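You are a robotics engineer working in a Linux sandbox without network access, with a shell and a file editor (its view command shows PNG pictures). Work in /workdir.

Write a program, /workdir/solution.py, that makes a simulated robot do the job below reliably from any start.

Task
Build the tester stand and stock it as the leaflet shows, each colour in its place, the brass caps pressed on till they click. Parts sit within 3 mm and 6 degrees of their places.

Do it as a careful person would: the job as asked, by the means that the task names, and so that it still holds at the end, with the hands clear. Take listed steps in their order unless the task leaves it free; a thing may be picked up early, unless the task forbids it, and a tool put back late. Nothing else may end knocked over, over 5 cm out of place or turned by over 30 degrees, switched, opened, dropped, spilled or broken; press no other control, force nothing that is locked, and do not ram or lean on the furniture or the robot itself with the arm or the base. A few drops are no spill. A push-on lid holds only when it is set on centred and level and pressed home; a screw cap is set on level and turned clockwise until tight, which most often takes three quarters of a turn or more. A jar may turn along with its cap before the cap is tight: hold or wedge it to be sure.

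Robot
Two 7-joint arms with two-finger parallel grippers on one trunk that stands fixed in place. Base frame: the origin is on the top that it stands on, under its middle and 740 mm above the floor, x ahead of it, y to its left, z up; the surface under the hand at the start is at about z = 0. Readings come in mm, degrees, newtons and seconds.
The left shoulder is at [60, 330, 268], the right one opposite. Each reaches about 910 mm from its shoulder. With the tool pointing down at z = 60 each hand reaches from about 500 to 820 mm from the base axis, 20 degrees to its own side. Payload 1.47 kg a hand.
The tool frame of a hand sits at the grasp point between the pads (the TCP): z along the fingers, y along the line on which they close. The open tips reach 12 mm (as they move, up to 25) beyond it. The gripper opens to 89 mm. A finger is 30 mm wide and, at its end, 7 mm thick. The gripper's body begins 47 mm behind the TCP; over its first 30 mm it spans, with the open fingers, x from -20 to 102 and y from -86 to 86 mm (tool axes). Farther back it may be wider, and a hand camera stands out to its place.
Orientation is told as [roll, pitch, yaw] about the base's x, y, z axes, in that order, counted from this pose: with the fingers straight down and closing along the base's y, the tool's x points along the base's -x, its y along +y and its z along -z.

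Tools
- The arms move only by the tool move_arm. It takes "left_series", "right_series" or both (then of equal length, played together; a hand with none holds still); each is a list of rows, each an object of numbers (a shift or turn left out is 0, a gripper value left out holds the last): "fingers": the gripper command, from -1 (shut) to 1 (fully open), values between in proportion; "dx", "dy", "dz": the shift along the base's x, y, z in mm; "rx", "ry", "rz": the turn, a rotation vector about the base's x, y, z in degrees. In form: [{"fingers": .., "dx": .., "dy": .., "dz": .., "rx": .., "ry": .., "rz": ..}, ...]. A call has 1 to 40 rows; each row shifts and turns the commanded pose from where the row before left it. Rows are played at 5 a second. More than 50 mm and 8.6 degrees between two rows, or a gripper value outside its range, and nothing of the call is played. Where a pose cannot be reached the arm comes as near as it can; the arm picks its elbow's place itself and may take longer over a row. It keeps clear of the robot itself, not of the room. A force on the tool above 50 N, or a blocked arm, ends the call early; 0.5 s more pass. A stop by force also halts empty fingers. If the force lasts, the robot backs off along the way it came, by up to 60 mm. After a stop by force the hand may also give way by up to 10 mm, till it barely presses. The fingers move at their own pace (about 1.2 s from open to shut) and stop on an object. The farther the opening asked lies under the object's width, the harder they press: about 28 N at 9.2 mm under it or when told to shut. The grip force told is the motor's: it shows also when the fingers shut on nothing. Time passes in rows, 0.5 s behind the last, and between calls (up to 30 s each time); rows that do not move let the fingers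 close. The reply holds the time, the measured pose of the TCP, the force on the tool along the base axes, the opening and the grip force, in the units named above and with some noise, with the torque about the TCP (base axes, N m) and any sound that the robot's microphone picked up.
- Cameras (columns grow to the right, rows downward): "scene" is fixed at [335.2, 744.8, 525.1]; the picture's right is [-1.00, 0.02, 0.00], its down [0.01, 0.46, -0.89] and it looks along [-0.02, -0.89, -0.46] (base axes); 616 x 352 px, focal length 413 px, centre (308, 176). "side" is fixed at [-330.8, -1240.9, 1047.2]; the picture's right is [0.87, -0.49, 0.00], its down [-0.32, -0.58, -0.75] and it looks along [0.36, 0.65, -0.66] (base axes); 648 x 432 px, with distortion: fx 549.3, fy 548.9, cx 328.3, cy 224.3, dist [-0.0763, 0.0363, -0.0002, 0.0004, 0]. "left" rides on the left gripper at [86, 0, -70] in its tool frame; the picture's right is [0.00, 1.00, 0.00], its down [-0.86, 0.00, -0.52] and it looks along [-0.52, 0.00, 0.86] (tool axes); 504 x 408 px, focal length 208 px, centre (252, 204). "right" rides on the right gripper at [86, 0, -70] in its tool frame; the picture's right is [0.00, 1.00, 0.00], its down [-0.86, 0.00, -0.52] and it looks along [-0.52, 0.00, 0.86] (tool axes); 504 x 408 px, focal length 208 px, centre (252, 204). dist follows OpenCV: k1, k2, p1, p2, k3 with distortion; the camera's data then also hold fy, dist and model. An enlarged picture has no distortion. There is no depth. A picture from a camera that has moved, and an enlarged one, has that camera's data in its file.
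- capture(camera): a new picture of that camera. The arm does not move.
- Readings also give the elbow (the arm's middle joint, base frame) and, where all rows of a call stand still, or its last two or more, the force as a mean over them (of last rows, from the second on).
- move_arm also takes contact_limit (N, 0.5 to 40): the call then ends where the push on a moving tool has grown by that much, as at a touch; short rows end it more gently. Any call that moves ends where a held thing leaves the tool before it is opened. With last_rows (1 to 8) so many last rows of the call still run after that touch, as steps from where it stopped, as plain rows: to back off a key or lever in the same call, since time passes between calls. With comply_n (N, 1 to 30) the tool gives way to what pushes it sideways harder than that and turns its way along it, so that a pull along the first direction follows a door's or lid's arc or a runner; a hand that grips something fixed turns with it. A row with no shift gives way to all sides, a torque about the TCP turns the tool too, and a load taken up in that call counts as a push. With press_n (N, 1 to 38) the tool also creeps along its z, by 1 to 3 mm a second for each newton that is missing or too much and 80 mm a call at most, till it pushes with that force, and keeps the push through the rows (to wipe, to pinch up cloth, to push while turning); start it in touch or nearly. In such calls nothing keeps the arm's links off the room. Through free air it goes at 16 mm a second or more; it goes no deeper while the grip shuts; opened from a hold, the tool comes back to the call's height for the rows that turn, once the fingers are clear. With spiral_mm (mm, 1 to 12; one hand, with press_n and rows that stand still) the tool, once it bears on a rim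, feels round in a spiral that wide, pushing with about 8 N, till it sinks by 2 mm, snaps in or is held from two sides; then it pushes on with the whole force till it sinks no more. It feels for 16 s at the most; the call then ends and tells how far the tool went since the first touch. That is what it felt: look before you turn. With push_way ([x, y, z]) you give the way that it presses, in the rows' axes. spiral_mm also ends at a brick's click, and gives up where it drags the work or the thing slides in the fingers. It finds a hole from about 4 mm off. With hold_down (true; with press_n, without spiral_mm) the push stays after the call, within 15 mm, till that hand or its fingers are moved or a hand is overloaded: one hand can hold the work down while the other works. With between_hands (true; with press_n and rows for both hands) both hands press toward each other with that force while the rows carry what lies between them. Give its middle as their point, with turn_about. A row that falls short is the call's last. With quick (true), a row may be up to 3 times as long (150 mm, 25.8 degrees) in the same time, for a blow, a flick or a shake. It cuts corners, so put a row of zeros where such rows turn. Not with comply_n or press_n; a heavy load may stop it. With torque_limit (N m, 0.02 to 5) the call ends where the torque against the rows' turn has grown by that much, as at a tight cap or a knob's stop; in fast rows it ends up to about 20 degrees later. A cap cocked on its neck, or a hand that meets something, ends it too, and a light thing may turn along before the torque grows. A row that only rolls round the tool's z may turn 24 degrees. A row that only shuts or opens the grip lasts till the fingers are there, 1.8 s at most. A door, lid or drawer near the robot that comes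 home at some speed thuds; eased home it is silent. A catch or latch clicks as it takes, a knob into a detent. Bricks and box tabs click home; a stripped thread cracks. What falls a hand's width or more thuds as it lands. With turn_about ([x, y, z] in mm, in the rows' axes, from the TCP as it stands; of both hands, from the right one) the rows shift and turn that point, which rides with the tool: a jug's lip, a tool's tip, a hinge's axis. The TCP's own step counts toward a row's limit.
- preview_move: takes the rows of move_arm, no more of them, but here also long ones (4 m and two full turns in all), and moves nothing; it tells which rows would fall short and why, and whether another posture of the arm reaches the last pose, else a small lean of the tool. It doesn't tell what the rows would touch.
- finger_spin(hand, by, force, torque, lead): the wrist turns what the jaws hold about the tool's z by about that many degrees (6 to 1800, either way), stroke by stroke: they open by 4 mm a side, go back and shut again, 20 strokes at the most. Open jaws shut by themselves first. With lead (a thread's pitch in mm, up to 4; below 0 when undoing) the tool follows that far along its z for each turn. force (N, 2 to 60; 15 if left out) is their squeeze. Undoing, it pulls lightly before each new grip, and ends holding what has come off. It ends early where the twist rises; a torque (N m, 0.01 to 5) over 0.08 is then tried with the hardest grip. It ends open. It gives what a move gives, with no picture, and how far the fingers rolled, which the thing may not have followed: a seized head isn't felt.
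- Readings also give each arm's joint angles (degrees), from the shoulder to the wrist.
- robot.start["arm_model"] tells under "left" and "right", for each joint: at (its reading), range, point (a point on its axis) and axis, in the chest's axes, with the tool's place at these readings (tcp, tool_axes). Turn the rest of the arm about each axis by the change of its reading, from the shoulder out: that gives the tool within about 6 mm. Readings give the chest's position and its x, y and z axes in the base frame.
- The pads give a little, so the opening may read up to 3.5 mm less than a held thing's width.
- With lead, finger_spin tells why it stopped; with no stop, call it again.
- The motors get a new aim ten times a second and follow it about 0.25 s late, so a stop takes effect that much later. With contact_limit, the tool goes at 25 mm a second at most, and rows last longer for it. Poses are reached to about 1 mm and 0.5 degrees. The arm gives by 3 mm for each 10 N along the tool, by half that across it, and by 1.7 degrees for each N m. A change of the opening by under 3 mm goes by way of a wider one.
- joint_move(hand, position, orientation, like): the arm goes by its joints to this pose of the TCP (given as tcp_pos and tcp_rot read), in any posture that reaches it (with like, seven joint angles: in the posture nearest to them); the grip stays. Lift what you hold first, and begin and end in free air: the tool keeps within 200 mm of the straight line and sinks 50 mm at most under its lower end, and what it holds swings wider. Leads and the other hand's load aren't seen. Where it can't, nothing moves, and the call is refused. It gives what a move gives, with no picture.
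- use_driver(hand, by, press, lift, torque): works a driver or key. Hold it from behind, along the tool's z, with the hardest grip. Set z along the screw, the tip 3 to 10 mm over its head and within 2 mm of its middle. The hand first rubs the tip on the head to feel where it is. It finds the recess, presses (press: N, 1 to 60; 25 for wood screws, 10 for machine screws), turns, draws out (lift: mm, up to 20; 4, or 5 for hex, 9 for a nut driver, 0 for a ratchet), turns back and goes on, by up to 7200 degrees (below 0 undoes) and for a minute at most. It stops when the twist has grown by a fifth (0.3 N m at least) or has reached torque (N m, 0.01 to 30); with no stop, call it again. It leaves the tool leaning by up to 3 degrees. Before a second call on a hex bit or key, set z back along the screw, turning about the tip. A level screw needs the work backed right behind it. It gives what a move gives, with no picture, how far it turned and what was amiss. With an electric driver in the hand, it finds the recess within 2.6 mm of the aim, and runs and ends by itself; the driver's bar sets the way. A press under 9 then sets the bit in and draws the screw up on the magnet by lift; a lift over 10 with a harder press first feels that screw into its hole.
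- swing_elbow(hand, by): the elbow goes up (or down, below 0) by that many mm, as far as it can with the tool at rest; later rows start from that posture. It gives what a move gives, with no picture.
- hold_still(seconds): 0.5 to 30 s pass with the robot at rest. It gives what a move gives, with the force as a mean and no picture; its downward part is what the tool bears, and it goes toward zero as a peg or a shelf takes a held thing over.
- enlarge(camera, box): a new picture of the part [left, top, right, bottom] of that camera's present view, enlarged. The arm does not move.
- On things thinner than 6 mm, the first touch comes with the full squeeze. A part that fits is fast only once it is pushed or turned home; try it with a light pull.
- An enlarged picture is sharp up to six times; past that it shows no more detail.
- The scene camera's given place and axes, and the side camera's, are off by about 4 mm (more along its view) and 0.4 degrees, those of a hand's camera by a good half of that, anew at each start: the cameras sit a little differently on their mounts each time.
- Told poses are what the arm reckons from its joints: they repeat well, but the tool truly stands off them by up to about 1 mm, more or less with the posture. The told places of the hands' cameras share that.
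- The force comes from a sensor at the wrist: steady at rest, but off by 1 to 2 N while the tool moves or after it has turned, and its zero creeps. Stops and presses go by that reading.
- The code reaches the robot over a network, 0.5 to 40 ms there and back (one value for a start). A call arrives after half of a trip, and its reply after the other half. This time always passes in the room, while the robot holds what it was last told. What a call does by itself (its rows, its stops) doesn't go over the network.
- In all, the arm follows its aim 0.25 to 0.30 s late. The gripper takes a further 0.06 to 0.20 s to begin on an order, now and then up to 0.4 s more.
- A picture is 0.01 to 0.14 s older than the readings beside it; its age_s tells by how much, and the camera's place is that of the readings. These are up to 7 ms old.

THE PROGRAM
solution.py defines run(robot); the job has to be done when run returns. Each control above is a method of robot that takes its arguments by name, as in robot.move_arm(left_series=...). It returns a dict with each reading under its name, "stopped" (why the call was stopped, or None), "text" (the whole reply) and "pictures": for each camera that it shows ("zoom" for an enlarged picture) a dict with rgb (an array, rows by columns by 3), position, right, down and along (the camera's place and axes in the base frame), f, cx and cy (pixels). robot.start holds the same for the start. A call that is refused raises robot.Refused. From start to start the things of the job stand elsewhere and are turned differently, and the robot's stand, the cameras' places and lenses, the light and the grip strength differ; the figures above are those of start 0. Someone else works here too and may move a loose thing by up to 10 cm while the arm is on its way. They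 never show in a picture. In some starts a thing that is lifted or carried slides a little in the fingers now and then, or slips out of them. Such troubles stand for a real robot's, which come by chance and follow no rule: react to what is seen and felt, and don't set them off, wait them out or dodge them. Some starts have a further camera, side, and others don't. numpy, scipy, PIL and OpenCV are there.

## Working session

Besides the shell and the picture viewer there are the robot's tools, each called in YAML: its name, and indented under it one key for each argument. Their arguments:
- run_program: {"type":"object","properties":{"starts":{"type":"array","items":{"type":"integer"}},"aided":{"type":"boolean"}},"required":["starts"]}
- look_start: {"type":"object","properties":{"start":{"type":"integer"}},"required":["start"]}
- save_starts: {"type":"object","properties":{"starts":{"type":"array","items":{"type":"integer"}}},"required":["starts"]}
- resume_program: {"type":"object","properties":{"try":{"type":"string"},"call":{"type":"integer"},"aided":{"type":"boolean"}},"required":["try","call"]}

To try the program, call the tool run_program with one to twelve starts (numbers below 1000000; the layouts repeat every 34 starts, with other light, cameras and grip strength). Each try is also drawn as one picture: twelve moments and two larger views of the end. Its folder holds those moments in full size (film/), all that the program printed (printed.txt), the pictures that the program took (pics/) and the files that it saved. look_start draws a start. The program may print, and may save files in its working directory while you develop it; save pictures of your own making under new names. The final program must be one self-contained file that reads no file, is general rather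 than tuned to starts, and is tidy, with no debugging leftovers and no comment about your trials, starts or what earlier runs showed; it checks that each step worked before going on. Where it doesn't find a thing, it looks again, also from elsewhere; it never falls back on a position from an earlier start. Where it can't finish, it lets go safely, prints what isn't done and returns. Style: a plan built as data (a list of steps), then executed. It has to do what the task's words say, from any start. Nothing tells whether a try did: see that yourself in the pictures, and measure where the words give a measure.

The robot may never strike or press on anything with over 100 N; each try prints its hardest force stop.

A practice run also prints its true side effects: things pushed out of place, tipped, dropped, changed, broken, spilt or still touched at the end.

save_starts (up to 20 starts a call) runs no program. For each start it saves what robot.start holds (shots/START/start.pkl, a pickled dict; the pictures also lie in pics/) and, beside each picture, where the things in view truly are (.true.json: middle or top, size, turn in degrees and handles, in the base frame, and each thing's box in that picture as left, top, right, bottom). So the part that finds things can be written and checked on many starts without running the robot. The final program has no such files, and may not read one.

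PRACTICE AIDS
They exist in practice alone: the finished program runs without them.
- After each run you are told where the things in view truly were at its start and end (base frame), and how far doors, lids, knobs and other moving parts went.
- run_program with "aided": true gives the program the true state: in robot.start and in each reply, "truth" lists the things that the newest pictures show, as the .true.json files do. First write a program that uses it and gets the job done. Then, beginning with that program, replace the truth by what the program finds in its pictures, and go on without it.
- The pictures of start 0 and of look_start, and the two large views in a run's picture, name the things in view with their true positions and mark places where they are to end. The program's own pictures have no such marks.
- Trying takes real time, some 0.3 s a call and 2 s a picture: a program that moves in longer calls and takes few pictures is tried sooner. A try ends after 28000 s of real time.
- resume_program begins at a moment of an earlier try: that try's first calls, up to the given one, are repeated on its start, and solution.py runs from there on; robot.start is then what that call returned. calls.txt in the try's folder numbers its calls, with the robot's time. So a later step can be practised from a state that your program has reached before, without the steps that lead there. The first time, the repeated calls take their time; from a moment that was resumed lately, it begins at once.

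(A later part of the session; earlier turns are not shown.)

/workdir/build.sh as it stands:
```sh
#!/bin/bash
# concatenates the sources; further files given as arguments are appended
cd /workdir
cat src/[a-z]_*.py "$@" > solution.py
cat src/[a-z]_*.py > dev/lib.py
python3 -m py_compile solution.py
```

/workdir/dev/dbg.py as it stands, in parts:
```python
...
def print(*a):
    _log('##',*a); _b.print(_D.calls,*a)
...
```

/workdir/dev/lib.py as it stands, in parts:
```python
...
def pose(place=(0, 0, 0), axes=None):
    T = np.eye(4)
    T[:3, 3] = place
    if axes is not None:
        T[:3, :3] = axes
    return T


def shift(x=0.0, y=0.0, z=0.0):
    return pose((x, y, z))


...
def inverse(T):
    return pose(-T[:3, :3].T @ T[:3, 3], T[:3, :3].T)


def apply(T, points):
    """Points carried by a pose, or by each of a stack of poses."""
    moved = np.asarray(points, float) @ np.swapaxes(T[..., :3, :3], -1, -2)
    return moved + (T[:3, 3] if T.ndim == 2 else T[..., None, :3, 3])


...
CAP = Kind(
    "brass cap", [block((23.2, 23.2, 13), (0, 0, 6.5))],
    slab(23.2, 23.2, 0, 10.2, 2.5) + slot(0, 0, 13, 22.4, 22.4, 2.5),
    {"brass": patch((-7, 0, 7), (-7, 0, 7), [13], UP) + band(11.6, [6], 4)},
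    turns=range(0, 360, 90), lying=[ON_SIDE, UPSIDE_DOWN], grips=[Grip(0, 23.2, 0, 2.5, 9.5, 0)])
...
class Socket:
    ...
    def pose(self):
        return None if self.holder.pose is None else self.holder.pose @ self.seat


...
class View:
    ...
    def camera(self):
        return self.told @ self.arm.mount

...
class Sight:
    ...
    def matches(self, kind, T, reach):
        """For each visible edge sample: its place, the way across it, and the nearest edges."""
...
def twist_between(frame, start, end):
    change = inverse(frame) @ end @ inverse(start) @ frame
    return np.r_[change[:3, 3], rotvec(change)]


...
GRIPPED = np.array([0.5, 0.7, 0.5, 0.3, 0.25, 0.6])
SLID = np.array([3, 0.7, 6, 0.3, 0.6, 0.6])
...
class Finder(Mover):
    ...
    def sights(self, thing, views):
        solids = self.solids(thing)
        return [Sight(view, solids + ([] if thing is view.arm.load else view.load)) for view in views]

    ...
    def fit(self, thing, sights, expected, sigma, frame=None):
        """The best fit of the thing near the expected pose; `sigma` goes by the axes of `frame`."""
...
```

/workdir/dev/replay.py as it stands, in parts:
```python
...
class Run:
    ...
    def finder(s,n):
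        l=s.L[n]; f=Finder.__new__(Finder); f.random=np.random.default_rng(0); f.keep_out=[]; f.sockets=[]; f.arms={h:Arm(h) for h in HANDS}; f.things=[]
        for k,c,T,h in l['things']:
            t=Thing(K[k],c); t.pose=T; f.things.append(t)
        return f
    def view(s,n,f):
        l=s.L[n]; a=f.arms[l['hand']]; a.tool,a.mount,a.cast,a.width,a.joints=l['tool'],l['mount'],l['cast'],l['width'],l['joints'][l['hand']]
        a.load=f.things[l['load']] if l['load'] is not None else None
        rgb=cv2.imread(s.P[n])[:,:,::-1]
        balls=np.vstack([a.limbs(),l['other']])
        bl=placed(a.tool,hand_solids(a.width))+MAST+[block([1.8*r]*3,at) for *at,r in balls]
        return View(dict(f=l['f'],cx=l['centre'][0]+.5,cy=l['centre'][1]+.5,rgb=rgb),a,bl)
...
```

```bash
cd /workdir && cat dev/replay.py; python dev/replay.py runs/022_start13 519 527 601 2>&1 | tail -3
```

```text
from vis import *
import lib
np.set_printoptions(suppress=True,precision=1,linewidth=200)
K={k.name:k for k in (LEAFLET,BASE,RACK,BOARD,CHEEK,POST,SIGN,PLATE,SHELF,BOTTLE,JAR,CAP)}
class Run:
    def __init__(s,d):
        s.d=glob.glob(f'/workdir/runs/{d}*')[0] if not d.startswith('/') else d
        s.L={l['n']:l for l in pickle.load(open(s.d+'/looks.pkl','rb'))}
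        P=sorted((p for p in glob.glob(s.d+'/pics/*.png') if '/000_' not in p),key=lambda p:int(p.split('/')[-1].split('_')[0])); s.P=dict(zip(sorted(s.L),P[max(len(P)-len(s.L),0):]))
    def finder(s,n):
        l=s.L[n]; f=Finder.__new__(Finder); f.random=np.random.default_rng(0); f.keep_out=[]; f.sockets=[]; f.arms={h:Arm(h) for h in HANDS}; f.things=[]
        for k,c,T,h in l['things']:
            t=Thing(K[k],c); t.pose=T; f.things.append(t)
        return f
    def view(s,n,f):
        l=s.L[n]; a=f.arms[l['hand']]; a.tool,a.mount,a.cast,a.width,a.joints=l['tool'],l['mount'],l['cast'],l['width'],l['joints'][l['hand']]
        a.load=f.things[l['load']] if l['load'] is not None else None
        rgb=cv2.imread(s.P[n])[:,:,::-1]
        balls=np.vstack([a.limbs(),l['other']])
        bl=placed(a.tool,hand_solids(a.width))+MAST+[block([1.8*r]*3,at) for *at,r in balls]
        return View(dict(f=l['f'],cx=l['centre'][0]+.5,cy=l['centre'][1]+.5,rgb=rgb),a,bl)
    def after(s,n):
        ks=sorted(s.L); i=ks.index(n)
        while i+1<len(ks) and ks[i+1]==ks[i]+1: i+=1
        return ks[min(i+1,len(ks)-1)]
def paint(f,v,scale=1,gain=1.4,only=None):
    im=cv2.resize(np.clip(v.rgb[:,:,::-1]*gain,0,255).astype(np.uint8),None,fx=scale,fy=scale,interpolation=cv2.INTER_CUBIC)
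    for th in only or f.things:
        if th.pose is None: continue
        m=f.sights(th,[v])[0].matches(th.kind,th.pose,2)
        if m is None: continue
        for u,w in ((v.pixels(apply(inverse(v.camera()),m.points))+0.5)*scale-0.5).round().astype(int):
            if u>=0 and w>=0: im[w:w+2,u:u+2]=(0,255,0) if th is v.arm.load else (0,0,255)
    return im
if __name__=='__main__':
    ims=[]
    for a in sys.argv[1:]:
        if '_' in a: R=Run(a); continue
        n=int(a); f=R.finder(R.after(n)); l=R.L[n]; l2=R.L[R.after(n)]
        if l['load'] is not None:
            f.things[l['load']].pose=l['tool']@inverse(l2['tool'])@f.things[l['load']].pose if l2['load']==l['load'] else l['things'][l['load']][2]
        im=paint(f,R.view(n,f)); cv2.putText(im,str(n),(3,13),0,.45,(0,255,255),1); ims.append(im)
    mont(ims,min(len(ims),3 if len(ims) in(3,5,6,9) else 4))
    s.d=glob.glob(f'/workdir/runs/{d}*')[0] if not d.startswith('/') else d
        ~~~~~~~~~~~~~~~~~~~~~~~~~~~~~~~~^^^
IndexError: list index out of range
```

```bash
cd /workdir && python dev/replay.py 022_start13 516 519 527 598 601 606 2>&1 | tail -3
```

```text
    ks=sorted(s.L); i=ks.index(n)
                      ~~~~~~~~^^^
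ValueError: 606 is not in list
```

View /workdir/m.png

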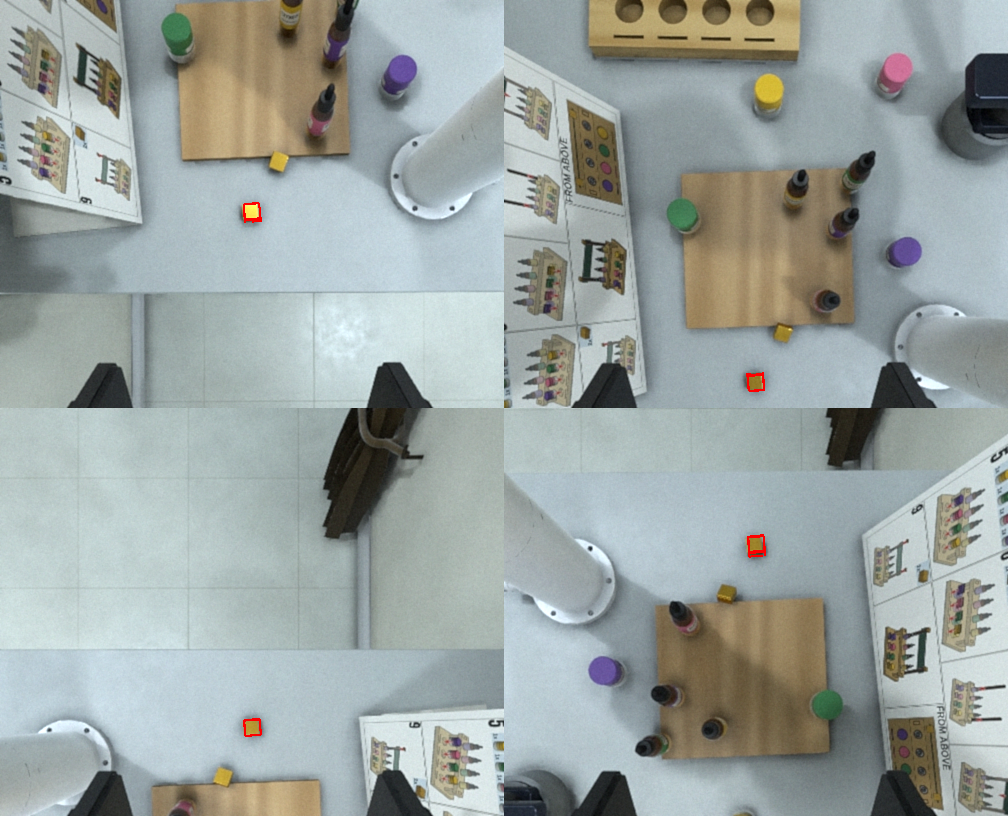

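```bash
cd /workdir && python dev/replay.py 022_start13 516 519 527 598 601 607 2>&1 | tail -3
```

```text
(no output)
```

View /workdir/m.png

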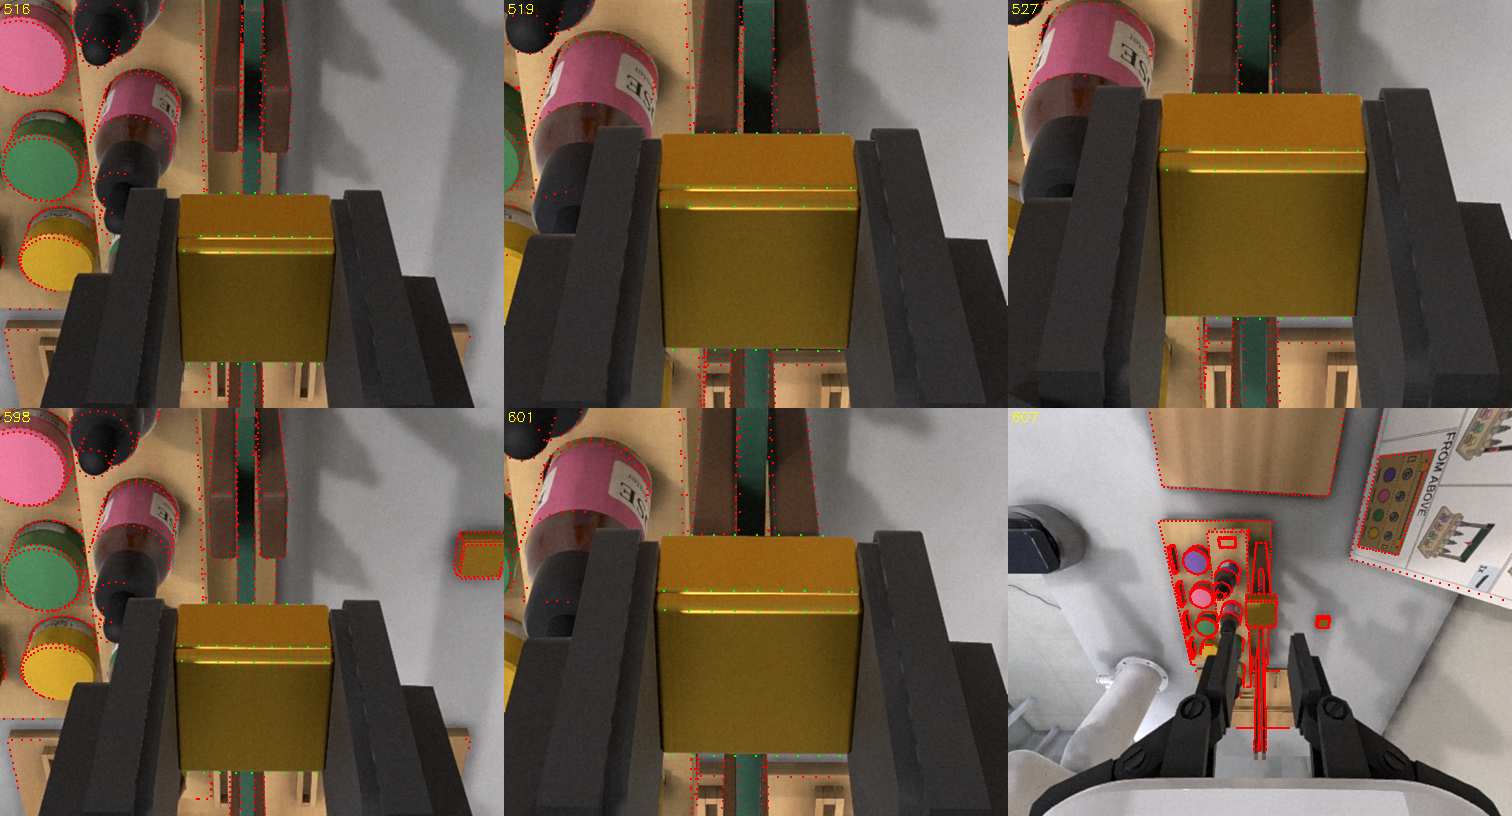

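```bash
cd /workdir && cat runs/02[0-2]_start*/log.txt | grep SINK | grep -v brass | sed -E 's/^ *[0-9]+ +[0-9]+ SINK (purple |pink |green |yellow )?//; s/ at [-+][0-9]+ mm//' | awk '{k=""; for(i=1;i<=NF;i++){ if($i=="True"||$i=="False"){r=$i;break}; k=k" "$i}; for(i=1;i<=NF;i++) if($i=="calls") c=$(i+1); a[k]=a[k]" "(r=="True"?"":"F") c} END{for(k in a) print k":"a[k]}'; grep -hE "SINK (header|shelf)" runs/022_start*/log.txt; awk '$1>=478 && $1<=500' runs/022_start14/log.txt | grep -E "SINK|play|##" | cut -c1-170 | tail -22
```

```text
 65 142 ## SINK cheek proud 0.3 wiggles 1: F
 403 677 ## SINK yellow cream jar proud -0.2 wiggles 0: F
 337 527 ## SINK yellow cream jar proud -0.6 wiggles 0: F
 1710 3609 ## SINK forked post proud 5.7 wiggles 4: F
 1336 2319 ## SINK forked post proud 5.8 wiggles 4: F
 773 1304 ## SINK yellow cream jar proud -0.5 wiggles 0: F
 name plate: 3 3 4 6 3 3 3 F6 F6 F6 F6 3 3 3 3 3 3 3 5 3
 1035 1702 ## SINK header sign proud 62.1 wiggles 4: F
 442 829 ## SINK forked post proud 5.2 wiggles 4: F
 715 1192 ## SINK yellow cream jar proud -0.4 wiggles 0: F
 199 332 ## SINK green serum bottle proud -0.9 wiggles 0: F
 112 196 ## SINK shelf proud 0.1 wiggles 0: F
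 280 587 ## SINK pink cream jar proud 0.0 wiggles 0: F
 1290 2241 ## SINK forked post proud 6.2 wiggles 4: F
 1424 2533 ## SINK forked post proud 5.3 wiggles 4: F
 272 433 ## SINK pink cream jar proud -0.3 wiggles 0: F
 cream jar: 3 3 3 3 3 5 3 3 3 3 3 3 3 3 3 3
 128 237 ## SINK shelf proud 0.2 wiggles 0: F
 1770 3192 ## SINK pink serum bottle proud -1.4 wiggles 0: F
 1981 4124 ## SINK pink serum bottle proud -0.8 wiggles 0: F
 1946 4068 ## SINK forked post proud 6.1 wiggles 4: F
 1319 2289 ## SINK forked post proud 10.5 wiggles 4: F
 2040 4210 ## SINK forked post proud 5.5 wiggles 4: F
 837 1415 ## SINK pink name plate proud 0.9 wiggles 1: F
 1800 3238 ## SINK forked post proud 5.4 wiggles 4: F
 serum bottle: 3 3 3 3 3 3 3 3 3 3 3 3 3 3 3 3
 1113 1859 ## SINK forked post proud 5.5 wiggles 4: F
 538 969 ## SINK header sign proud 5.7 wiggles 4: F
 450 750 ## SINK pink name plate proud -0.6 wiggles 0: F
 1053 1725 ## SINK header sign proud -0.7 wiggles 0: F
 516 841 ## SINK yellow cream jar proud -0.4 wiggles 0: F
 598 987 ## SINK yellow cream jar proud -0.4 wiggles 0: F
 174 301 ## SINK pink serum bottle proud -0.8 wiggles 0: F
 427 717 ## SINK purple name plate proud -0.2 wiggles 0: F
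 471 870 ## SINK forked post proud 6.2 wiggles 4: F
 231 384 ## SINK shelf proud 4.1 wiggles 4: F
 370 721 ## SINK pink name plate proud 0.1 wiggles 0: F
 258 554 ## SINK purple cream jar proud 0.1 wiggles 0: F
 2974 5571 ## SINK forked post proud 5.4 wiggles 4: F
 3206 6002 ## SINK forked post proud 5.3 wiggles 4: F
 94 184 ## SINK cheek proud -0.0 wiggles 1: F
 1207 2052 ## SINK forked post proud 5.6 wiggles 4: F
 325 657 ## SINK yellow cream jar proud -0.1 wiggles 0: F
 1339 2788 ## SINK pink serum bottle proud -0.5 wiggles 0: F
 91 177 ## SINK cheek proud -0.6 wiggles 0: F
 65 136 ## SINK cheek proud -0.1 wiggles 0: F
 2277 4158 ## SINK forked post proud 5.2 wiggles 4: F
 2066 3667 ## SINK forked post proud 5.1 wiggles 4: F
 1448 2971 ## SINK purple serum bottle proud 1.1 wiggles 0: F
 656 1091 ## SINK yellow cream jar proud -0.3 wiggles 0: F
 152 271 ## SINK purple serum bottle proud -0.9 wiggles 0: F
 2368 4876 ## SINK forked post proud 5.9 wiggles 4: F
 3147 5886 ## SINK forked post proud 5.7 wiggles 4: F
 1738 3656 ## SINK forked post proud 5.2 wiggles 4: F
 3091 5783 ## SINK forked post proud 6.4 wiggles 4: F
 2163 4460 ## SINK forked post proud 5.2 wiggles 4: F
 301 506 ## SINK pink cream jar proud -0.3 wiggles 0: F
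 shelf: 3 3 3 3
 1816 3815 ## SINK forked post proud 5.2 wiggles 4: F
 173 299 ## SINK pink serum bottle proud -1.1 wiggles 0: F
 1213 2486 ## SINK purple serum bottle proud -0.7 wiggles 0: F
 2935 5503 ## SINK pink serum bottle proud -1.1 wiggles 0: F
 2320 4776 ## SINK forked post proud 5.1 wiggles 4: F
 2366 4330 ## SINK forked post proud 5.3 wiggles 4: F
 623 1019 ## SINK forked post proud 5.5 wiggles 4: F
 1658 3503 ## SINK forked post proud 5.1 wiggles 4: F
 1578 2817 ## SINK forked post proud 5.3 wiggles 4: F
 63 126 ## SINK cheek proud 0.9 wiggles 0: F
 504 832 ## SINK yellow name plate proud 0.6 wiggles 0: F
 509 924 ## SINK forked post proud 5.4 wiggles 4: F
 151 269 ## SINK purple serum bottle proud -1.1 wiggles 0: F
 2217 4570 ## SINK forked post proud 6.3 wiggles 4: F
 1921 3415 ## SINK forked post proud 5.6 wiggles 4: F
 347 689 ## SINK purple name plate proud -0.0 wiggles 0: F
 1863 3906 ## SINK yellow name plate proud -0.5 wiggles 0: F
 1607 2865 ## SINK forked post proud 5.6 wiggles 4: F
 780 1306 ## SINK forked post proud 5.3 wiggles 4: F
 2139 4423 ## SINK forked post proud 5.9 wiggles 4: F
 64 138 ## SINK cheek proud -0.2 wiggles 1: F
 1017 1678 ## SINK header sign proud 22.2 wiggles 4: F
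 939 1556 ## SINK forked post proud 6.3 wiggles 4: F
 3383 6334 ## SINK forked post proud 5.6 wiggles 4: F
 212 357 ## SINK shelf proud 4.3 wiggles 4: F
 3265 6116 ## SINK forked post proud 5.8 wiggles 4: F
 199 334 ## SINK green serum bottle proud -1.1 wiggles 0: F
 2011 4170 ## SINK forked post proud 5.6 wiggles 4: F
 142 240 ## SINK shelf proud -0.4 wiggles 0: F
 966 1599 ## SINK forked post proud 22.1 wiggles 4: F
 2130 3798 ## SINK forked post proud 5.5 wiggles 4: F
 476 793 ## SINK green name plate proud 0.2 wiggles 0: F
 183 311 ## SINK cheek proud 0.5 wiggles 0: F
 1286 2658 ## SINK purple serum bottle proud -0.8 wiggles 0: F
 869 1455 ## SINK green name plate proud -0.8 wiggles 0: F
 295 467 ## SINK green cream jar proud -0.1 wiggles 0: F
 812 1380 ## SINK purple name plate proud -0.7 wiggles 0: F
 255 417 ## SINK purple cream jar proud 0.0 wiggles 0: F
 743 1236 ## SINK pink serum bottle proud -0.7 wiggles 0: F
 1724 3097 ## SINK forked post proud 5.7 wiggles 4: F
 1787 3767 ## SINK forked post proud 5.8 wiggles 4: F
 415 789 ## SINK yellow name plate proud -0.3 wiggles 0: F
 2920 5488 ## SINK pink serum bottle proud 3.6 wiggles 4: F
 269 438 ## SINK shelf proud 4.2 wiggles 4: F
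 1677 3002 ## SINK forked post proud 6.6 wiggles 4: F
 1371 2840 ## SINK green serum bottle proud -1.0 wiggles 0: F
 2413 4946 ## SINK forked post proud 5.7 wiggles 4: F
 header sign: 4 4 4 4 4
 2295 4731 ## SINK forked post proud 5.7 wiggles 4: F
 87 160 ## SINK cheek proud -0.7 wiggles 0: F
 2497 4591 ## SINK pink serum bottle proud -1.0 wiggles 0: F
 cheek: 5 F8 3 5 3 3 3 F8 3 3
 246 398 ## SINK purple cream jar proud -0.3 wiggles 0: F
 3323 6228 ## SINK forked post proud 5.3 wiggles 4: F
 907 1504 ## SINK yellow name plate proud -0.3 wiggles 1: F
 2088 4319 ## SINK forked post proud 5.6 wiggles 4: F
 251 411 ## SINK shelf proud 4.3 wiggles 4: F
 1658 2972 ## SINK forked post proud 8.0 wiggles 4: F
 2465 5043 ## SINK forked post proud 5.7 wiggles 4: F
 1501 2675 ## SINK forked post proud 5.4 wiggles 4: F
 2394 4919 ## SINK forked post proud 20.9 wiggles 4: F
 379 593 ## SINK yellow cream jar proud -0.7 wiggles 0: F
 131 242 ## SINK shelf proud 0.4 wiggles 0: F
 2245 4616 ## SINK forked post proud 5.2 wiggles 4: F
 1409 2900 ## SINK forked post proud 5.9 wiggles 4: F
 562 927 ## SINK purple name plate proud -1.0 wiggles 1: F
 1530 2717 ## SINK forked post proud 6.7 wiggles 4: F
 535 889 ## SINK yellow cream jar proud 0.0 wiggles 0: F
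 221 362 ## SINK yellow serum bottle proud -0.5 wiggles 0: F
 679 1110 ## SINK header sign proud 62.5 wiggles 4: F
 393 756 ## SINK green name plate proud 0.9 wiggles 0: F
 forked post: 3 3 3 3 3 3 6 5
 2436 4476 ## SINK purple name plate proud -0.7 wiggles 0: F
 1178 2008 ## SINK forked post proud 5.5 wiggles 4: F
 224 364 ## SINK yellow serum bottle proud -0.8 wiggles 0: F
 1892 3956 ## SINK forked post proud 5.8 wiggles 4: F
 700 1140 ## SINK header sign proud 5.4 wiggles 4: F
 459 738 ## SINK yellow cream jar proud -0.4 wiggles 0: F
 985 1629 ## SINK forked post proud 6.4 wiggles 4: F
 2882 5426 ## SINK forked post proud 5.6 wiggles 4: F
 301 620 ## SINK green cream jar proud -0.4 wiggles 0: F
 3032 5674 ## SINK forked post proud 5.6 wiggles 4: F
 650 1068 ## SINK forked post proud 6.8 wiggles 4: F
 1452 2574 ## SINK forked post proud 5.7 wiggles 4: F
 322 538 ## SINK green cream jar proud -0.2 wiggles 0: F
 592 970 ## SINK yellow name plate proud -0.1 wiggles 0: F
 132  242 SINK shelf at +0 mm True proud 0.7 calls 3 at [-0.7  0.3  0.7  0.   0.2 -0.3]
 500  823 SINK header sign at +0 mm True proud -0.2 calls 4 at [-1.1  1.9 -0.3  0.4 -0.  -0.1]
 116  214 SINK shelf at +0 mm True proud 0.4 calls 3 at [-0.2  0.9  0.4 -0.   0.   0.1]
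 598  967 SINK header sign at +0 mm True proud -1.1 calls 4 at [-0.9  1.2 -1.1  0.2  0.1 -0. ]
 679 1103 SINK header sign at +0 mm True proud 0.7 calls 4 at [ 0.9  1.   0.7 -0.  -0.1  0.2]
 110  205 SINK shelf at +0 mm True proud 0.5 calls 3 at [-0.4  0.4  0.5 -0.2  0.  -0.1]
 472  731 SINK header sign at +0 mm True proud -1.0 calls 4 at [-0.4  1.6 -1.   0.2 -0.1 -0.2]
 130  235 SINK shelf at +0 mm True proud -0.3 calls 3 at [-0.5 -0.4 -0.3  0.2  0.2  0.2]
 486  762 SINK header sign at +0 mm True proud -0.2 calls 4 at [-0.9  0.5 -0.2  0.1  0.   0. ]
 478  783   play r 10 [0. 0. 0. 0. 0. 0.] w4.1 F [ 1.6 -3.9  2.4] err [0. 0. 0. 0. 0. 0.] moved [-0.1 -1.3 -1.8] 
 479  784 SINK yellow name plate at +93 mm False proud 17.3 calls 6 at [ 2.5  0.4 17.3 -0.  -0.6  0.1]
 482  786   play r 7 [  0.   0. 100.   0.   0.   0.] w4.1 F [ 0.3 -0.2 -0.2] err [ 0.   0.1 -0.4  0.2 -0.1 -0.1] moved [ 0.   0.1 99.6] 
 485  790   play r 4 [ -0.4   2.1 -96.3   0.6  -0.1  -0. ] w4.1 F [-0.2  0.1  0. ] err [ 0.3 -0.1  0.1  0.4 -0.2 -0. ] moved [ -0.1   1.9 -95.8] 
 488  792   play r 22 [  0.    0.  -21.9   0.    0.    0. ] w4.1 F [-0.4  0.   0.5] err [0. 0. 0. 0. 0. 0.] moved [ 0.   0.4 -1.9] stopped in row 4 (right hand): the forc
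 489  795   play r 10 [0. 0. 0. 0. 0. 0.] w4.1 F [-0.7 -3.4  5.2] err [0. 0. 0. 0. 0. 0.] moved [ 0.4 -0.8 -0.2] 
 490  797   play r 10 [0. 0. 0. 0. 0. 0.] w4.1 F [ 0.5 -2.1  2.3] err [0. 0. 0. 0. 0. 0.] moved [-0.5  0.3  0.1] 
 491  800   play r 10 [0. 0. 0. 0. 0. 0.] w4.1 F [-0.1 -2.9  3.8] err [0. 0. 0. 0. 0. 0.] moved [ 0.5 -0.4 -0.2] 
 492  802   play r 10 [0. 0. 0. 0. 0. 0.] w4.1 F [ 2.2 -7.3  3.7] err [0. 0. 0. 0. 0. 0.] moved [-0.9 -1.6 -1.9] 
 493  803 SINK yellow name plate at +93 mm False proud 16.9 calls 6 at [ 2.6 -0.3 16.9  0.1 -0.5 -0.1]
 496  805   play r 7 [  0.   0. 100.   0.   0.   0.] w4.1 F [ 0.   0.  -0.2] err [-0.2  0.2 -0.1  0.1 -0.1  0. ] moved [-0.2  0.2 99.9] 
 496  805 ## yellow name plate at +93 mm: the yellow name plate does not go in
```

```bash
cd /workdir && cat src/d_vision.py
```

```text
# ---------------------------------------------------------------- seeing

# For each tint: its hue, how far that may be off, and the saturation from which it counts.
TINTS = {"purple": (269, 27, 0.2), "pink": (344, 17, 0.22), "green": (124, 42, 0.18),
         "yellow": (44, 10, 0.55), "brass": (43, 10, 0.62), "wood": (33, 13, 0.3), "brown": (22, 16, 0.3)}
OPPONENT = np.array([[0.33, 0.34, 0.33], [0.8, -0.8, 0], [0.35, 0.35, -0.7]], np.float32)
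DEPTH_CELL = 3


def colour_cast(pictures):
    """The colour that grey things have in these pictures."""
    pixels = np.vstack([p[::4, ::4].reshape(-1, 3) for p in pictures]).astype(np.float32) + 1
    pixels = pixels[(pixels.min(1) > 0.72 * pixels.max(1)) & (pixels.min(1) > 45) & (pixels.max(1) < 245)]
    return np.median(pixels / pixels.mean(1, keepdims=True), 0) if len(pixels) > 100 else np.ones(3, np.float32)


class View:
    """A picture from an arm's camera, with the parts of the robot that are in its way."""

    def __init__(self, picture, arm, blinds):
        self.arm, self.told, self.blinds = arm, arm.tool @ MOUNT, blinds
        self.load = arm.load.solids() if arm.load else []
        self.f, self.centre = picture["f"], np.array([picture["cx"], picture["cy"]]) - 0.5
        self.rgb = np.asarray(picture["rgb"])
        self.size = np.array(self.rgb.shape[1::-1])
        self.maps = {}

    def camera(self):
        return self.told @ self.arm.mount

    def pixels(self, points):
        """Where points given in the camera's frame appear."""
        return self.centre + self.f * points[..., :2] / np.maximum(points[..., 2:], 1.0)

    def rays(self, pixels):
        return np.concatenate([(pixels - self.centre) / self.f, np.ones(pixels.shape[:-1] + (1,))], -1)

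    def smooth(self):
        if "smooth" not in self.maps:
            self.maps["smooth"] = cv2.GaussianBlur(self.rgb.astype(np.float32), (0, 0), 0.7) @ OPPONENT.T
        return self.maps["smooth"]

    def grain(self, blur):
        """For each pixel, the doubled direction of the edges near it; near 1 long on a clear edge."""
        if blur not in self.maps:
            image = cv2.GaussianBlur(self.smooth(), (0, 0), 0.45 * blur)
            dx, dy = (cv2.Sobel(image, -1, *order) * (np.hypot(0.9, 0.45 * blur) / 3.2)
                      for order in ((1, 0), (0, 1)))
            xx, yy, xy = ((a * b).sum(-1) for a, b in ((dx, dx), (dy, dy), (dx, dy)))
            power = xx + yy + (0.16 * image[..., 0] + 4) ** 2
            self.maps[blur] = cv2.GaussianBlur(np.dstack([(xx - yy) / power, 2 * xy / power]), (0, 0), 0.5 * blur)
        return self.maps[blur]

    def tint(self, name):
        """How well each pixel matches a tint, from 0 to 1."""
        if "hsv" not in self.maps:
            balanced = cv2.GaussianBlur(self.rgb.astype(np.float32), (0, 0), 0.8) / self.arm.cast
            self.maps["hsv"] = cv2.split(cv2.cvtColor(balanced.astype(np.float32), cv2.COLOR_RGB2HSV))
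        if name not in self.maps:
            hue, saturation, value = self.maps["hsv"]
            light = value / np.percentile(value[::8, ::8], 70)
            if name == "dark":
                self.maps[name] = ramp(light, 0.6, 0.35)
            else:
                middle, width, least = TINTS[name]
                off = np.abs((hue - middle + 180) % 360 - 180)
                self.maps[name] = (ramp(off, 1.4 * width, 0.7 * width) * ramp(value, 14, 28)
                                   * ramp(saturation, least - 0.1, least + 0.08)
                                   * (ramp(light, 0.9, 0.7) if name == "brown" else 1))
        return self.maps[name]

    def depths(self, solids):
        """How far the camera sees in each cell of its picture before one of the solids."""
        cells = np.ceil(self.size / DEPTH_CELL).astype(int)
        rays = self.rays(np.dstack(np.meshgrid(*map(np.arange, cells))) * DEPTH_CELL + 1.0)
        depth = np.full(cells[::-1], 1e4, np.float32)
        for solid in placed(inverse(self.camera()), solids):
            corners = apply(solid.pose, solid.half * lattice(*[(-1, 1)] * 3))
            if corners[:, 2].max() > 10:
                spots = self.pixels(corners) / DEPTH_CELL
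                (u0, v0), (u1, v1) = np.clip([spots.min(0) - 1, spots.max(0) + 2], 0, cells).astype(int)
                if u1 > u0 and v1 > v0:
                    depth[v0:v1, u0:u1] = np.minimum(depth[v0:v1, u0:u1], entry(np.zeros(3), rays[v0:v1, u0:u1], solid))
        return depth


class Sight:
    """A view of one thing among the solids that may hide it."""

    def __init__(self, view, solids=()):
        if "blinds" not in view.maps:
            view.maps["blinds"] = cv2.erode(view.depths(view.blinds), np.ones((3, 3), np.uint8))
        self.view, self.depth = view, np.minimum(view.maps["blinds"], view.depths(solids))

    def scale(self, T):
        """The size of a pixel at this pose."""
        return np.linalg.norm(T[:3, 3] - self.view.told[:3, 3]) / self.view.f

    def spots(self, points):
        """The pixels of points in the camera's frame, and which of them are in plain view."""
        pixels = self.view.pixels(points)
        inside = np.clip(pixels, 2, self.view.size - 3)
        u, v = np.moveaxis((inside + 0.5).astype(int), -1, 0)
        seen = ((pixels[..., 0] == inside[..., 0]) & (pixels[..., 1] == inside[..., 1]) & (points[..., 2] > 20)
                & (points[..., 2] < self.depth[v // DEPTH_CELL, u // DEPTH_CELL] + 3))
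        return (v, u), seen

    def edge_votes(self, kind, poses, coarse):
        """For each pose, the summed likeness of its outline to the picture, and the count."""
        local = inverse(self.view.camera()) @ poses
        eyes = -np.einsum("nji,nj->ni", local[:, :3, :3], local[:, :3, 3])
        skip = max(1, len(kind.edges) // (70 if len(poses) > 1500 else 160))
        points, ways, facing = kind.outline(eyes, skip)
        points, ways = apply(local, points), ways @ np.swapaxes(local[:, :3, :3], 1, 2)
        at, seen = self.spots(points)
        seen &= facing
        du, dv = (ways[..., k] * points[..., 2] - ways[..., 2] * points[..., k] for k in (0, 1))
        distance = np.median(np.linalg.norm(local[:, :3, 3], axis=1))
        grain = self.view.grain(2 ** int(np.clip(np.round(np.log2(coarse * self.view.f / distance)), 0, 4)))[at]
        likeness = (grain[..., 0] * (dv ** 2 - du ** 2) - grain[..., 1] * 2 * du * dv) / (du ** 2 + dv ** 2 + 1e-6)
        return np.array([(likeness * seen).sum(1), seen.sum(1)]) * skip

    def paint_votes(self, samples, tint, poses):
        local = inverse(self.view.camera()) @ poses
        points, normals = apply(local, samples[:, 0]), samples[:, 1] @ np.swapaxes(local[:, :3, :3], 1, 2)
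        at, seen = self.spots(points)
        weight = seen * ramp(-(normals * unit(points)).sum(-1), 0.1, 0.5)
        return np.array([(self.view.tint(tint)[at] * weight).sum(1), weight.sum(1)])

    def matches(self, kind, T, reach):
        """For each visible edge sample: its place, the way across it, and the nearest edges."""
        camera = self.view.camera()
        local = inverse(camera) @ T
        eye = inverse(local)[:3, 3]
        points, ways, facing = (a[0] for a in kind.outline(eye[None]))
        rays = points - eye
        length = np.linalg.norm(rays, axis=1)
        for solid in kind.solids:
            facing = facing & (entry(eye, rays, solid, 0.5) > 1 - 3 / length)
        points, ways = apply(local, points), ways @ local[:3, :3].T
        across = np.cross(unit(points), ways)
        slant = np.linalg.norm(across, axis=1)
        keep = facing & self.spots(points)[1] & (slant > 0.15)
        points, ways, across = points[keep], ways[keep] / slant[keep, None], unit(across[keep])
        if not len(points):
            return None
        pixel = np.median(points[:, 2]) / self.view.f
        step = max(0.7 * pixel, reach / 30)
        offsets = span(reach + 3 * step, step)
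        image = self.view.smooth()
        profile = 0
        for along in span(max(1.5 * pixel, 0.8), max(0.75 * pixel, 0.4)):
            line = (points + along * ways)[:, None] + offsets[:, None] * across[:, None]
            profile = profile + cv2.remap(image, self.view.pixels(line).astype(np.float32), None,
                                          cv2.INTER_LINEAR, borderMode=cv2.BORDER_REPLICATE) / 5
        rise = np.linalg.norm(profile[:, 2:] - profile[:, :-2], axis=-1)
        before, here, after = rise[:, :-2], rise[:, 1:-1], rise[:, 2:]
        contrast = here / (0.045 * profile[:, 2:-2, 0] + 2.5)
        strength = np.where((here > before) & (here >= after), contrast ** 2 / (contrast ** 2 + 1), 0)
        places = offsets[2:-2] + step * np.clip((after - before) / (2 * (2 * here - before - after) + 1e-6), -0.5, 0.5)
        best = np.argsort(-strength / (1 + (places / reach) ** 2), axis=1)[:, :4]
        places, strength = (np.take_along_axis(a, best, 1) for a in (places, strength))
        return Matches(apply(camera, points), across @ camera[:3, :3].T, places, strength,
                       slant[keep], np.full(len(points), pixel))


Matches = namedtuple("Matches", "points across places strength slant pixel")
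Fit = namedtuple("Fit", "kind pose edges paint count")


def paint_share(thing, poses, sights):
    """How well the colours at each pose are those of the thing."""
    total, count = np.stack([
        sum(s.paint_votes(samples, thing.colour if tint == "own" else tint, poses) for s in sights)
        for tint, samples in thing.kind.paint.items()], 1)
    weight = np.minimum(count, 2) + 0.1
    return np.prod(((total + 0.02) / (count + 1)) ** (weight / weight.sum(0)), 0)


def likeness(thing, poses, sights, coarse):
    out = []
    for part in np.array_split(poses, len(poses) // 4000 + 1):
        total, count = sum(s.edge_votes(thing.kind, part, coarse) for s in sights)
        out.append(total / (count + 0.15 * len(thing.kind.edges)) + 0.4 * paint_share(thing, part, sights))
    return np.concatenate(out)


def moved(poses, frames, twists):
    """Each pose moved by a twist along the axes of its frame."""
    return twisted(frames, twists) @ np.linalg.inv(frames) @ poses


def central(kind, poses, axes=None):
    """Frames at the middle of the part, with the given axes or those of the table."""
    frames = np.tile(pose(axes=axes), (len(poses), 1, 1))
    frames[:, :3, 3] = apply(poses, kind.middle[None])[:, 0]
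    return frames


def distinct(kind, poses, scores, apart, most):
    """The best poses, leaving out those that nearly repeat a better one."""
    order = np.argsort(-scores)[:60 * most]
    reach = np.abs(kind.corners - kind.middle).max(0)
    axes = poses[order, :3, :3]
    first = axes[:, :, 0] * (not kind.round)
    marks = np.hstack([apply(poses[order], kind.middle[None])[:, 0], axes[:, :, 2] * reach[2] * 0.7,
                       first * reach[0] * 0.7 if len(kind.turns) == 1 else first * first[:, :1] * reach[0] * 0.5])
    kept, free = [], np.ones(len(order), bool)
    while free.any() and len(kept) < most:
        k = np.argmax(free)
        kept.append(order[k])
        free &= np.linalg.norm(marks - marks[k], axis=1) > apart
    return poses[kept]


def narrow(thing, poses, sights, coarse, sigma, axes, random, most=24):
    """Anneals a cloud of poses toward those that look most like the thing."""
    kind = thing.kind
    while True:
        best = distinct(kind, poses, likeness(thing, poses, sights, coarse), 1.5 * coarse, most)
        if coarse < 1.3:
            return best
        spread = np.minimum(sigma, np.repeat([0.7 * coarse, np.degrees(0.9 * coarse / kind.radius)], 3))
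        poses = np.repeat(best, 40, 0)
        twists = random.normal(size=(len(poses), 6)) * spread
        twists[::40] = 0
        poses = moved(poses, central(kind, poses, axes), twists)
        coarse, most = coarse / 1.6, max(8, int(most / 1.4))


def levers(frame, found):
    """How far each matched sample moves across its edge with each twist of the frame."""
    across = found.across @ frame[:3, :3]
    return np.hstack([across, np.radians(np.cross(apply(inverse(frame), found.points), across))])


def twist_between(frame, start, end):
    change = inverse(frame) @ end @ inverse(start) @ frame
    return np.r_[change[:3, 3], rotvec(change)]


MOUNT_SIGMA = np.array([2.5, 2.5, 2.5, 0.3, 0.3, 0.3])

# A thing's pose starts at `pose` and is held near `expected` by `sigma`, along the axes of `frame`.
Prior = namedtuple("Prior", "thing pose sights expected frame sigma")


def refine(priors, arms=()):
    """Pulls the outlines of things onto the edges seen; also solves for these arms' camera mounts."""
    stiffness = np.concatenate([p.sigma for p in priors] + [MOUNT_SIGMA] * len(arms)) ** -2.0
    poses = [p.pose for p in priors]
    for blur in (1.6, 1.0, 0.6, 0.4)[int(priors[0].sigma[:3].max() < 1.5):]:
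        found = [(p, s.view, s.matches(p.thing.kind, T, 3 * blur * max(1, s.scale(T))))
                 for p, T in zip(priors, poses) for s in p.sights]
        found = [item for item in found if item[2]]
        if not found:
            return [Fit(p.thing.kind, T, 0.0, 0.0, 0) for p, T in zip(priors, poses)]
        slopes = np.vstack([np.hstack([levers(p.frame, f) * (p is owner) for p in priors]
                                      + [levers(view.camera(), f) * -int(arm is view.arm) for arm in arms])
                            for owner, view, f in found])
        places, strength, slant, pixel = (np.concatenate([getattr(f, name) for *_, f in found])
                                          for name in ("places", "strength", "slant", "pixel"))
        width = blur * np.maximum(1, 1.3 * pixel)[:, None]
        trust = 0.25 * slant / np.maximum(0.3, 0.6 * pixel) ** 2
        offset = np.concatenate([twist_between(p.frame, p.expected, T) for p, T in zip(priors, poses)]
                                + [twist_between(np.eye(4), np.eye(4), arm.mount) for arm in arms])
        step = np.zeros(len(stiffness))
        for _ in range(5):
            pull = strength * np.exp(-0.5 * ((places - (slopes @ step)[:, None]) / width) ** 2)
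            weight = pull / (pull.sum(1, keepdims=True) + 0.25) * trust[:, None]
            step = np.linalg.solve((slopes.T * weight.sum(1)) @ slopes + np.diag(stiffness),
                                   slopes.T @ (weight * places).sum(1) - stiffness * offset)
        twists = step.reshape(-1, 6)
        poses = [moved(T, p.frame, twist)[0] for p, T, twist in zip(priors, poses, twists)]
        for arm, twist in zip(arms, twists[len(priors):]):
            arm.mount = twisted(arm.mount, twist)[0]
    near = (strength * np.exp(-0.5 * ((places - (slopes @ step)[:, None]) / (1.3 * width)) ** 2)).max(1)
    shares = [slant * np.concatenate([np.full(len(f.points), p is owner) for owner, _, f in found]) for p in priors]
    return [Fit(p.thing.kind, T, near @ share / (share.sum() + 5), paint_share(p.thing, T[None], p.sights)[0],
                share.sum()) for p, T, share in zip(priors, poses, shares)]


def lowest(kind, poses):
    return apply(poses, kind.corners)[..., 2].min(-1)


def guesses(thing, sights, rest, floors, count, random):
    """Poses that lay a level edge of the thing on an edge that is seen beside its colour."""
    kind, spots = thing.kind, []
    for sight in sights:
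        view, camera = sight.view, sight.view.camera()
        tint = np.max([view.tint(thing.colour if name == "own" else name) for name in kind.paint
                       if name != "dark"], 0)
        grain = view.grain(1)
        v, u = np.nonzero((cv2.dilate(cv2.blur(tint, (2, 2)), np.ones((5, 5))) > 0.55)
                          & (np.hypot(grain[..., 0], grain[..., 1]) > 0.3))
        normal = np.arctan2(grain[v, u, 1], grain[v, u, 0]) / 2
        pixels = np.c_[u, v]
        rays = [view.rays(p) @ camera[:3, :3].T for p in (pixels, pixels + np.c_[-np.sin(normal), np.cos(normal)])]
        depth = sight.depth[v // DEPTH_CELL, u // DEPTH_CELL]
        found = np.hstack([np.tile(camera[:3, 3], (len(u), 1)), rays[0], np.cross(*rays), depth[:, None]])
        spots.append(found[(rays[0][:, 2] < -0.2) & (camera[2, 3] + depth * rays[0][:, 2] < max(floors) + 8)])
    spots = np.vstack(spots)
    if not len(spots):
        return np.zeros((0, 4, 4))
    tries = 4 * count
    poses = np.tile(rest, (tries, 1, 1))
    if kind.grips:
        lean = random.normal(size=(tries, 3)) * [1, 1, 0] * min(30, 600 / kind.radius if not kind.round else 30)
        poses = twisted(np.eye(4), np.c_[0 * lean, lean * (random.random((tries, 1)) < 0.3)]) @ poses
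    poses[:, 2, 3] = random.choice(floors, tries) - lowest(kind, poses)
    edges = np.array([*kind.edges, *(((r, 0, z), UP, UP, UP) for r, z, _, _ in kind.flanks)])
    edge = edges[random.integers(len(edges), size=tries)] @ np.swapaxes(poses[:, :3, :3], 1, 2)
    level = np.flatnonzero((np.abs(edge[:, 1, 2]) < 0.25) & (edge[:, 2:, 2].max(1) > -0.1))[:count]
    poses, edge = poses[level], edge[level]
    eye, ray, normal = np.swapaxes(spots[random.integers(len(spots), size=len(poses)), :9].reshape(-1, 3, 3), 0, 1)
    target = eye + ray * ((edge[:, 0, 2] + poses[:, 2, 3] - eye[:, 2]) / ray[:, 2])[:, None]
    yaw = heading(normal.T) + random.choice((-90, 90), len(poses)) - heading(edge[:, 1].T)
    spin = twisted(np.eye(4), np.outer(yaw, [0, 0, 0, 0, 0, 1]))
    poses = spin @ poses
    poses[:, :2, 3] = (target - (spin[:, :3, :3] @ edge[:, 0, :, None])[..., 0])[:, :2]
    return poses
```

```bash
cd /workdir && cat > dev/t17.py <<'E'
from replay import *
import collections
acc=collections.defaultdict(list)
for run in ('022_start2','022_start13','022_start15'):
    R=Run(run); ks=sorted(R.L); prev=None
    for n in ks:
        l=R.L[n]
        first=l['load'] is not None and l['things'][l['load']][0]=='brass cap' and (prev is None or prev['load'] is None)
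        prev=l
        if not first: continue
        n=n+1
        if n not in R.L: continue
        f=R.finder(n); v=R.view(n,f); th=v.arm.load
        m=f.sights(th,[v])[0].matches(CAP,th.pose,2.0)
        P=apply(inverse(th.pose),m.points); A=m.across@th.pose[:3,:3]
        eye=apply(inverse(th.pose),v.camera()[:3,3]); 
        ax=int(abs(eye[1])>abs(eye[0])); sg=np.sign(eye[ax])
        out=collections.defaultdict(list)
        for p,a,pl,st in zip(P,A,m.places,m.strength):
            if abs(a[1-ax])<0.3 and st[0]>0.3:
                out[(round(p[ax]*sg,1),round(p[2],1))].append(pl[0]*np.sign(a[2]))
        fits=[f.fit(th,f.sights(th,[v]),th.pose,s,v.arm.tool@shift(z=12)) for s in (GRIPPED,SLID)]
        print(run[-3:],n,np.round([eye[ax]*sg,eye[2]]),{(float(k[0]),float(k[1])):round(float(np.median(x)),2) for k,x in sorted(out.items()) if len(x)>3},[ '%d'%(100*x.edges) for x in fits],twist_between(v.arm.tool,th.pose,fits[1].pose)[:3])
E
./build.sh && cd dev && python t17.py
```

```text
rt2 512 [ 40. 128.] {(-11.6, 10.2): 0.36, (-11.2, 13.0): -0.38, (11.2, 13.0): -0.31, (11.6, -0.0): 0.26, (11.6, 10.2): 0.75} ['68', '70'] [-0.6  0.   1.1]
rt2 535 [ 72. 113.] {(-11.6, 10.2): 1.41, (-11.2, 13.0): -0.08, (11.2, 13.0): 0.74, (11.6, -0.0): 0.35, (11.6, 10.2): 0.47} ['50', '55'] [-1.7  0.   1.4]
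rt2 620 [84. 97.] {(-11.2, 13.0): -0.51, (11.2, 13.0): -0.04, (11.6, -0.0): -0.08, (11.6, 10.2): -0.24} ['73', '77'] [-0.9  0.   1.5]
t13 516 [83. 97.] {(-11.2, 13.0): -0.01, (11.2, 13.0): 0.43, (11.6, 0.0): 0.5, (11.6, 10.2): 0.43} ['73', '77'] [-1.8 -0.   1.5]
t13 598 [83. 96.] {(-11.2, 13.0): -0.09, (11.2, 13.0): 0.22, (11.6, 0.0): 0.43, (11.6, 10.2): 0.37} ['74', '79'] [-1.8 -0.   1.6]
t13 621 [83. 97.] {(-11.2, 13.0): -0.08, (11.2, 13.0): -1.44, (11.6, 0.0): 0.32, (11.6, 10.2): 0.31} ['63', '66'] [-1.3 -0.   1.1]
t13 701 [83. 97.] {(-11.2, 13.0): -0.3, (11.2, 13.0): 0.01, (11.6, 0.0): 0.29, (11.6, 10.2): 0.23} ['64', '71'] [-1.7  0.   1.8]
t15 490 [ 74. 113.] {(-11.6, 10.2): 0.54, (-11.2, 13.0): -0.96, (11.2, 13.0): 0.14, (11.6, 0.0): -0.17, (11.6, 10.2): 0.18} ['62', '67'] [-1.9  0.   2.5]
t15 604 [ 74. 113.] {(-11.6, 10.2): 1.06, (-11.2, 13.0): -0.44, (11.2, 13.0): 0.2, (11.6, 0.0): 0.04, (11.6, 10.2): 0.25} ['63', '68'] [-1.3 -0.   1.6]
t15 703 [ 88. 100.] {(-11.2, 13.0): -0.19, (11.2, 13.0): -0.14, (11.6, 0.0): 0.31, (11.6, 10.2): 0.12} ['68', '71'] [-1.4  0.   1.5]
t15 747 [89. 99.] {(-11.2, 13.0): 0.15, (11.2, 13.0): 0.16, (11.6, -0.0): 0.51, (11.6, 10.2): 0.33} ['79', '81'] [-1.4  0.   0.9]
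t15 827 [89. 99.] {(-11.2, 13.0): -0.05, (11.2, 13.0): 0.06, (11.6, -0.0): 0.48, (11.6, 10.2): 0.27} ['77', '81'] [-1.8  0.   1.5]
```

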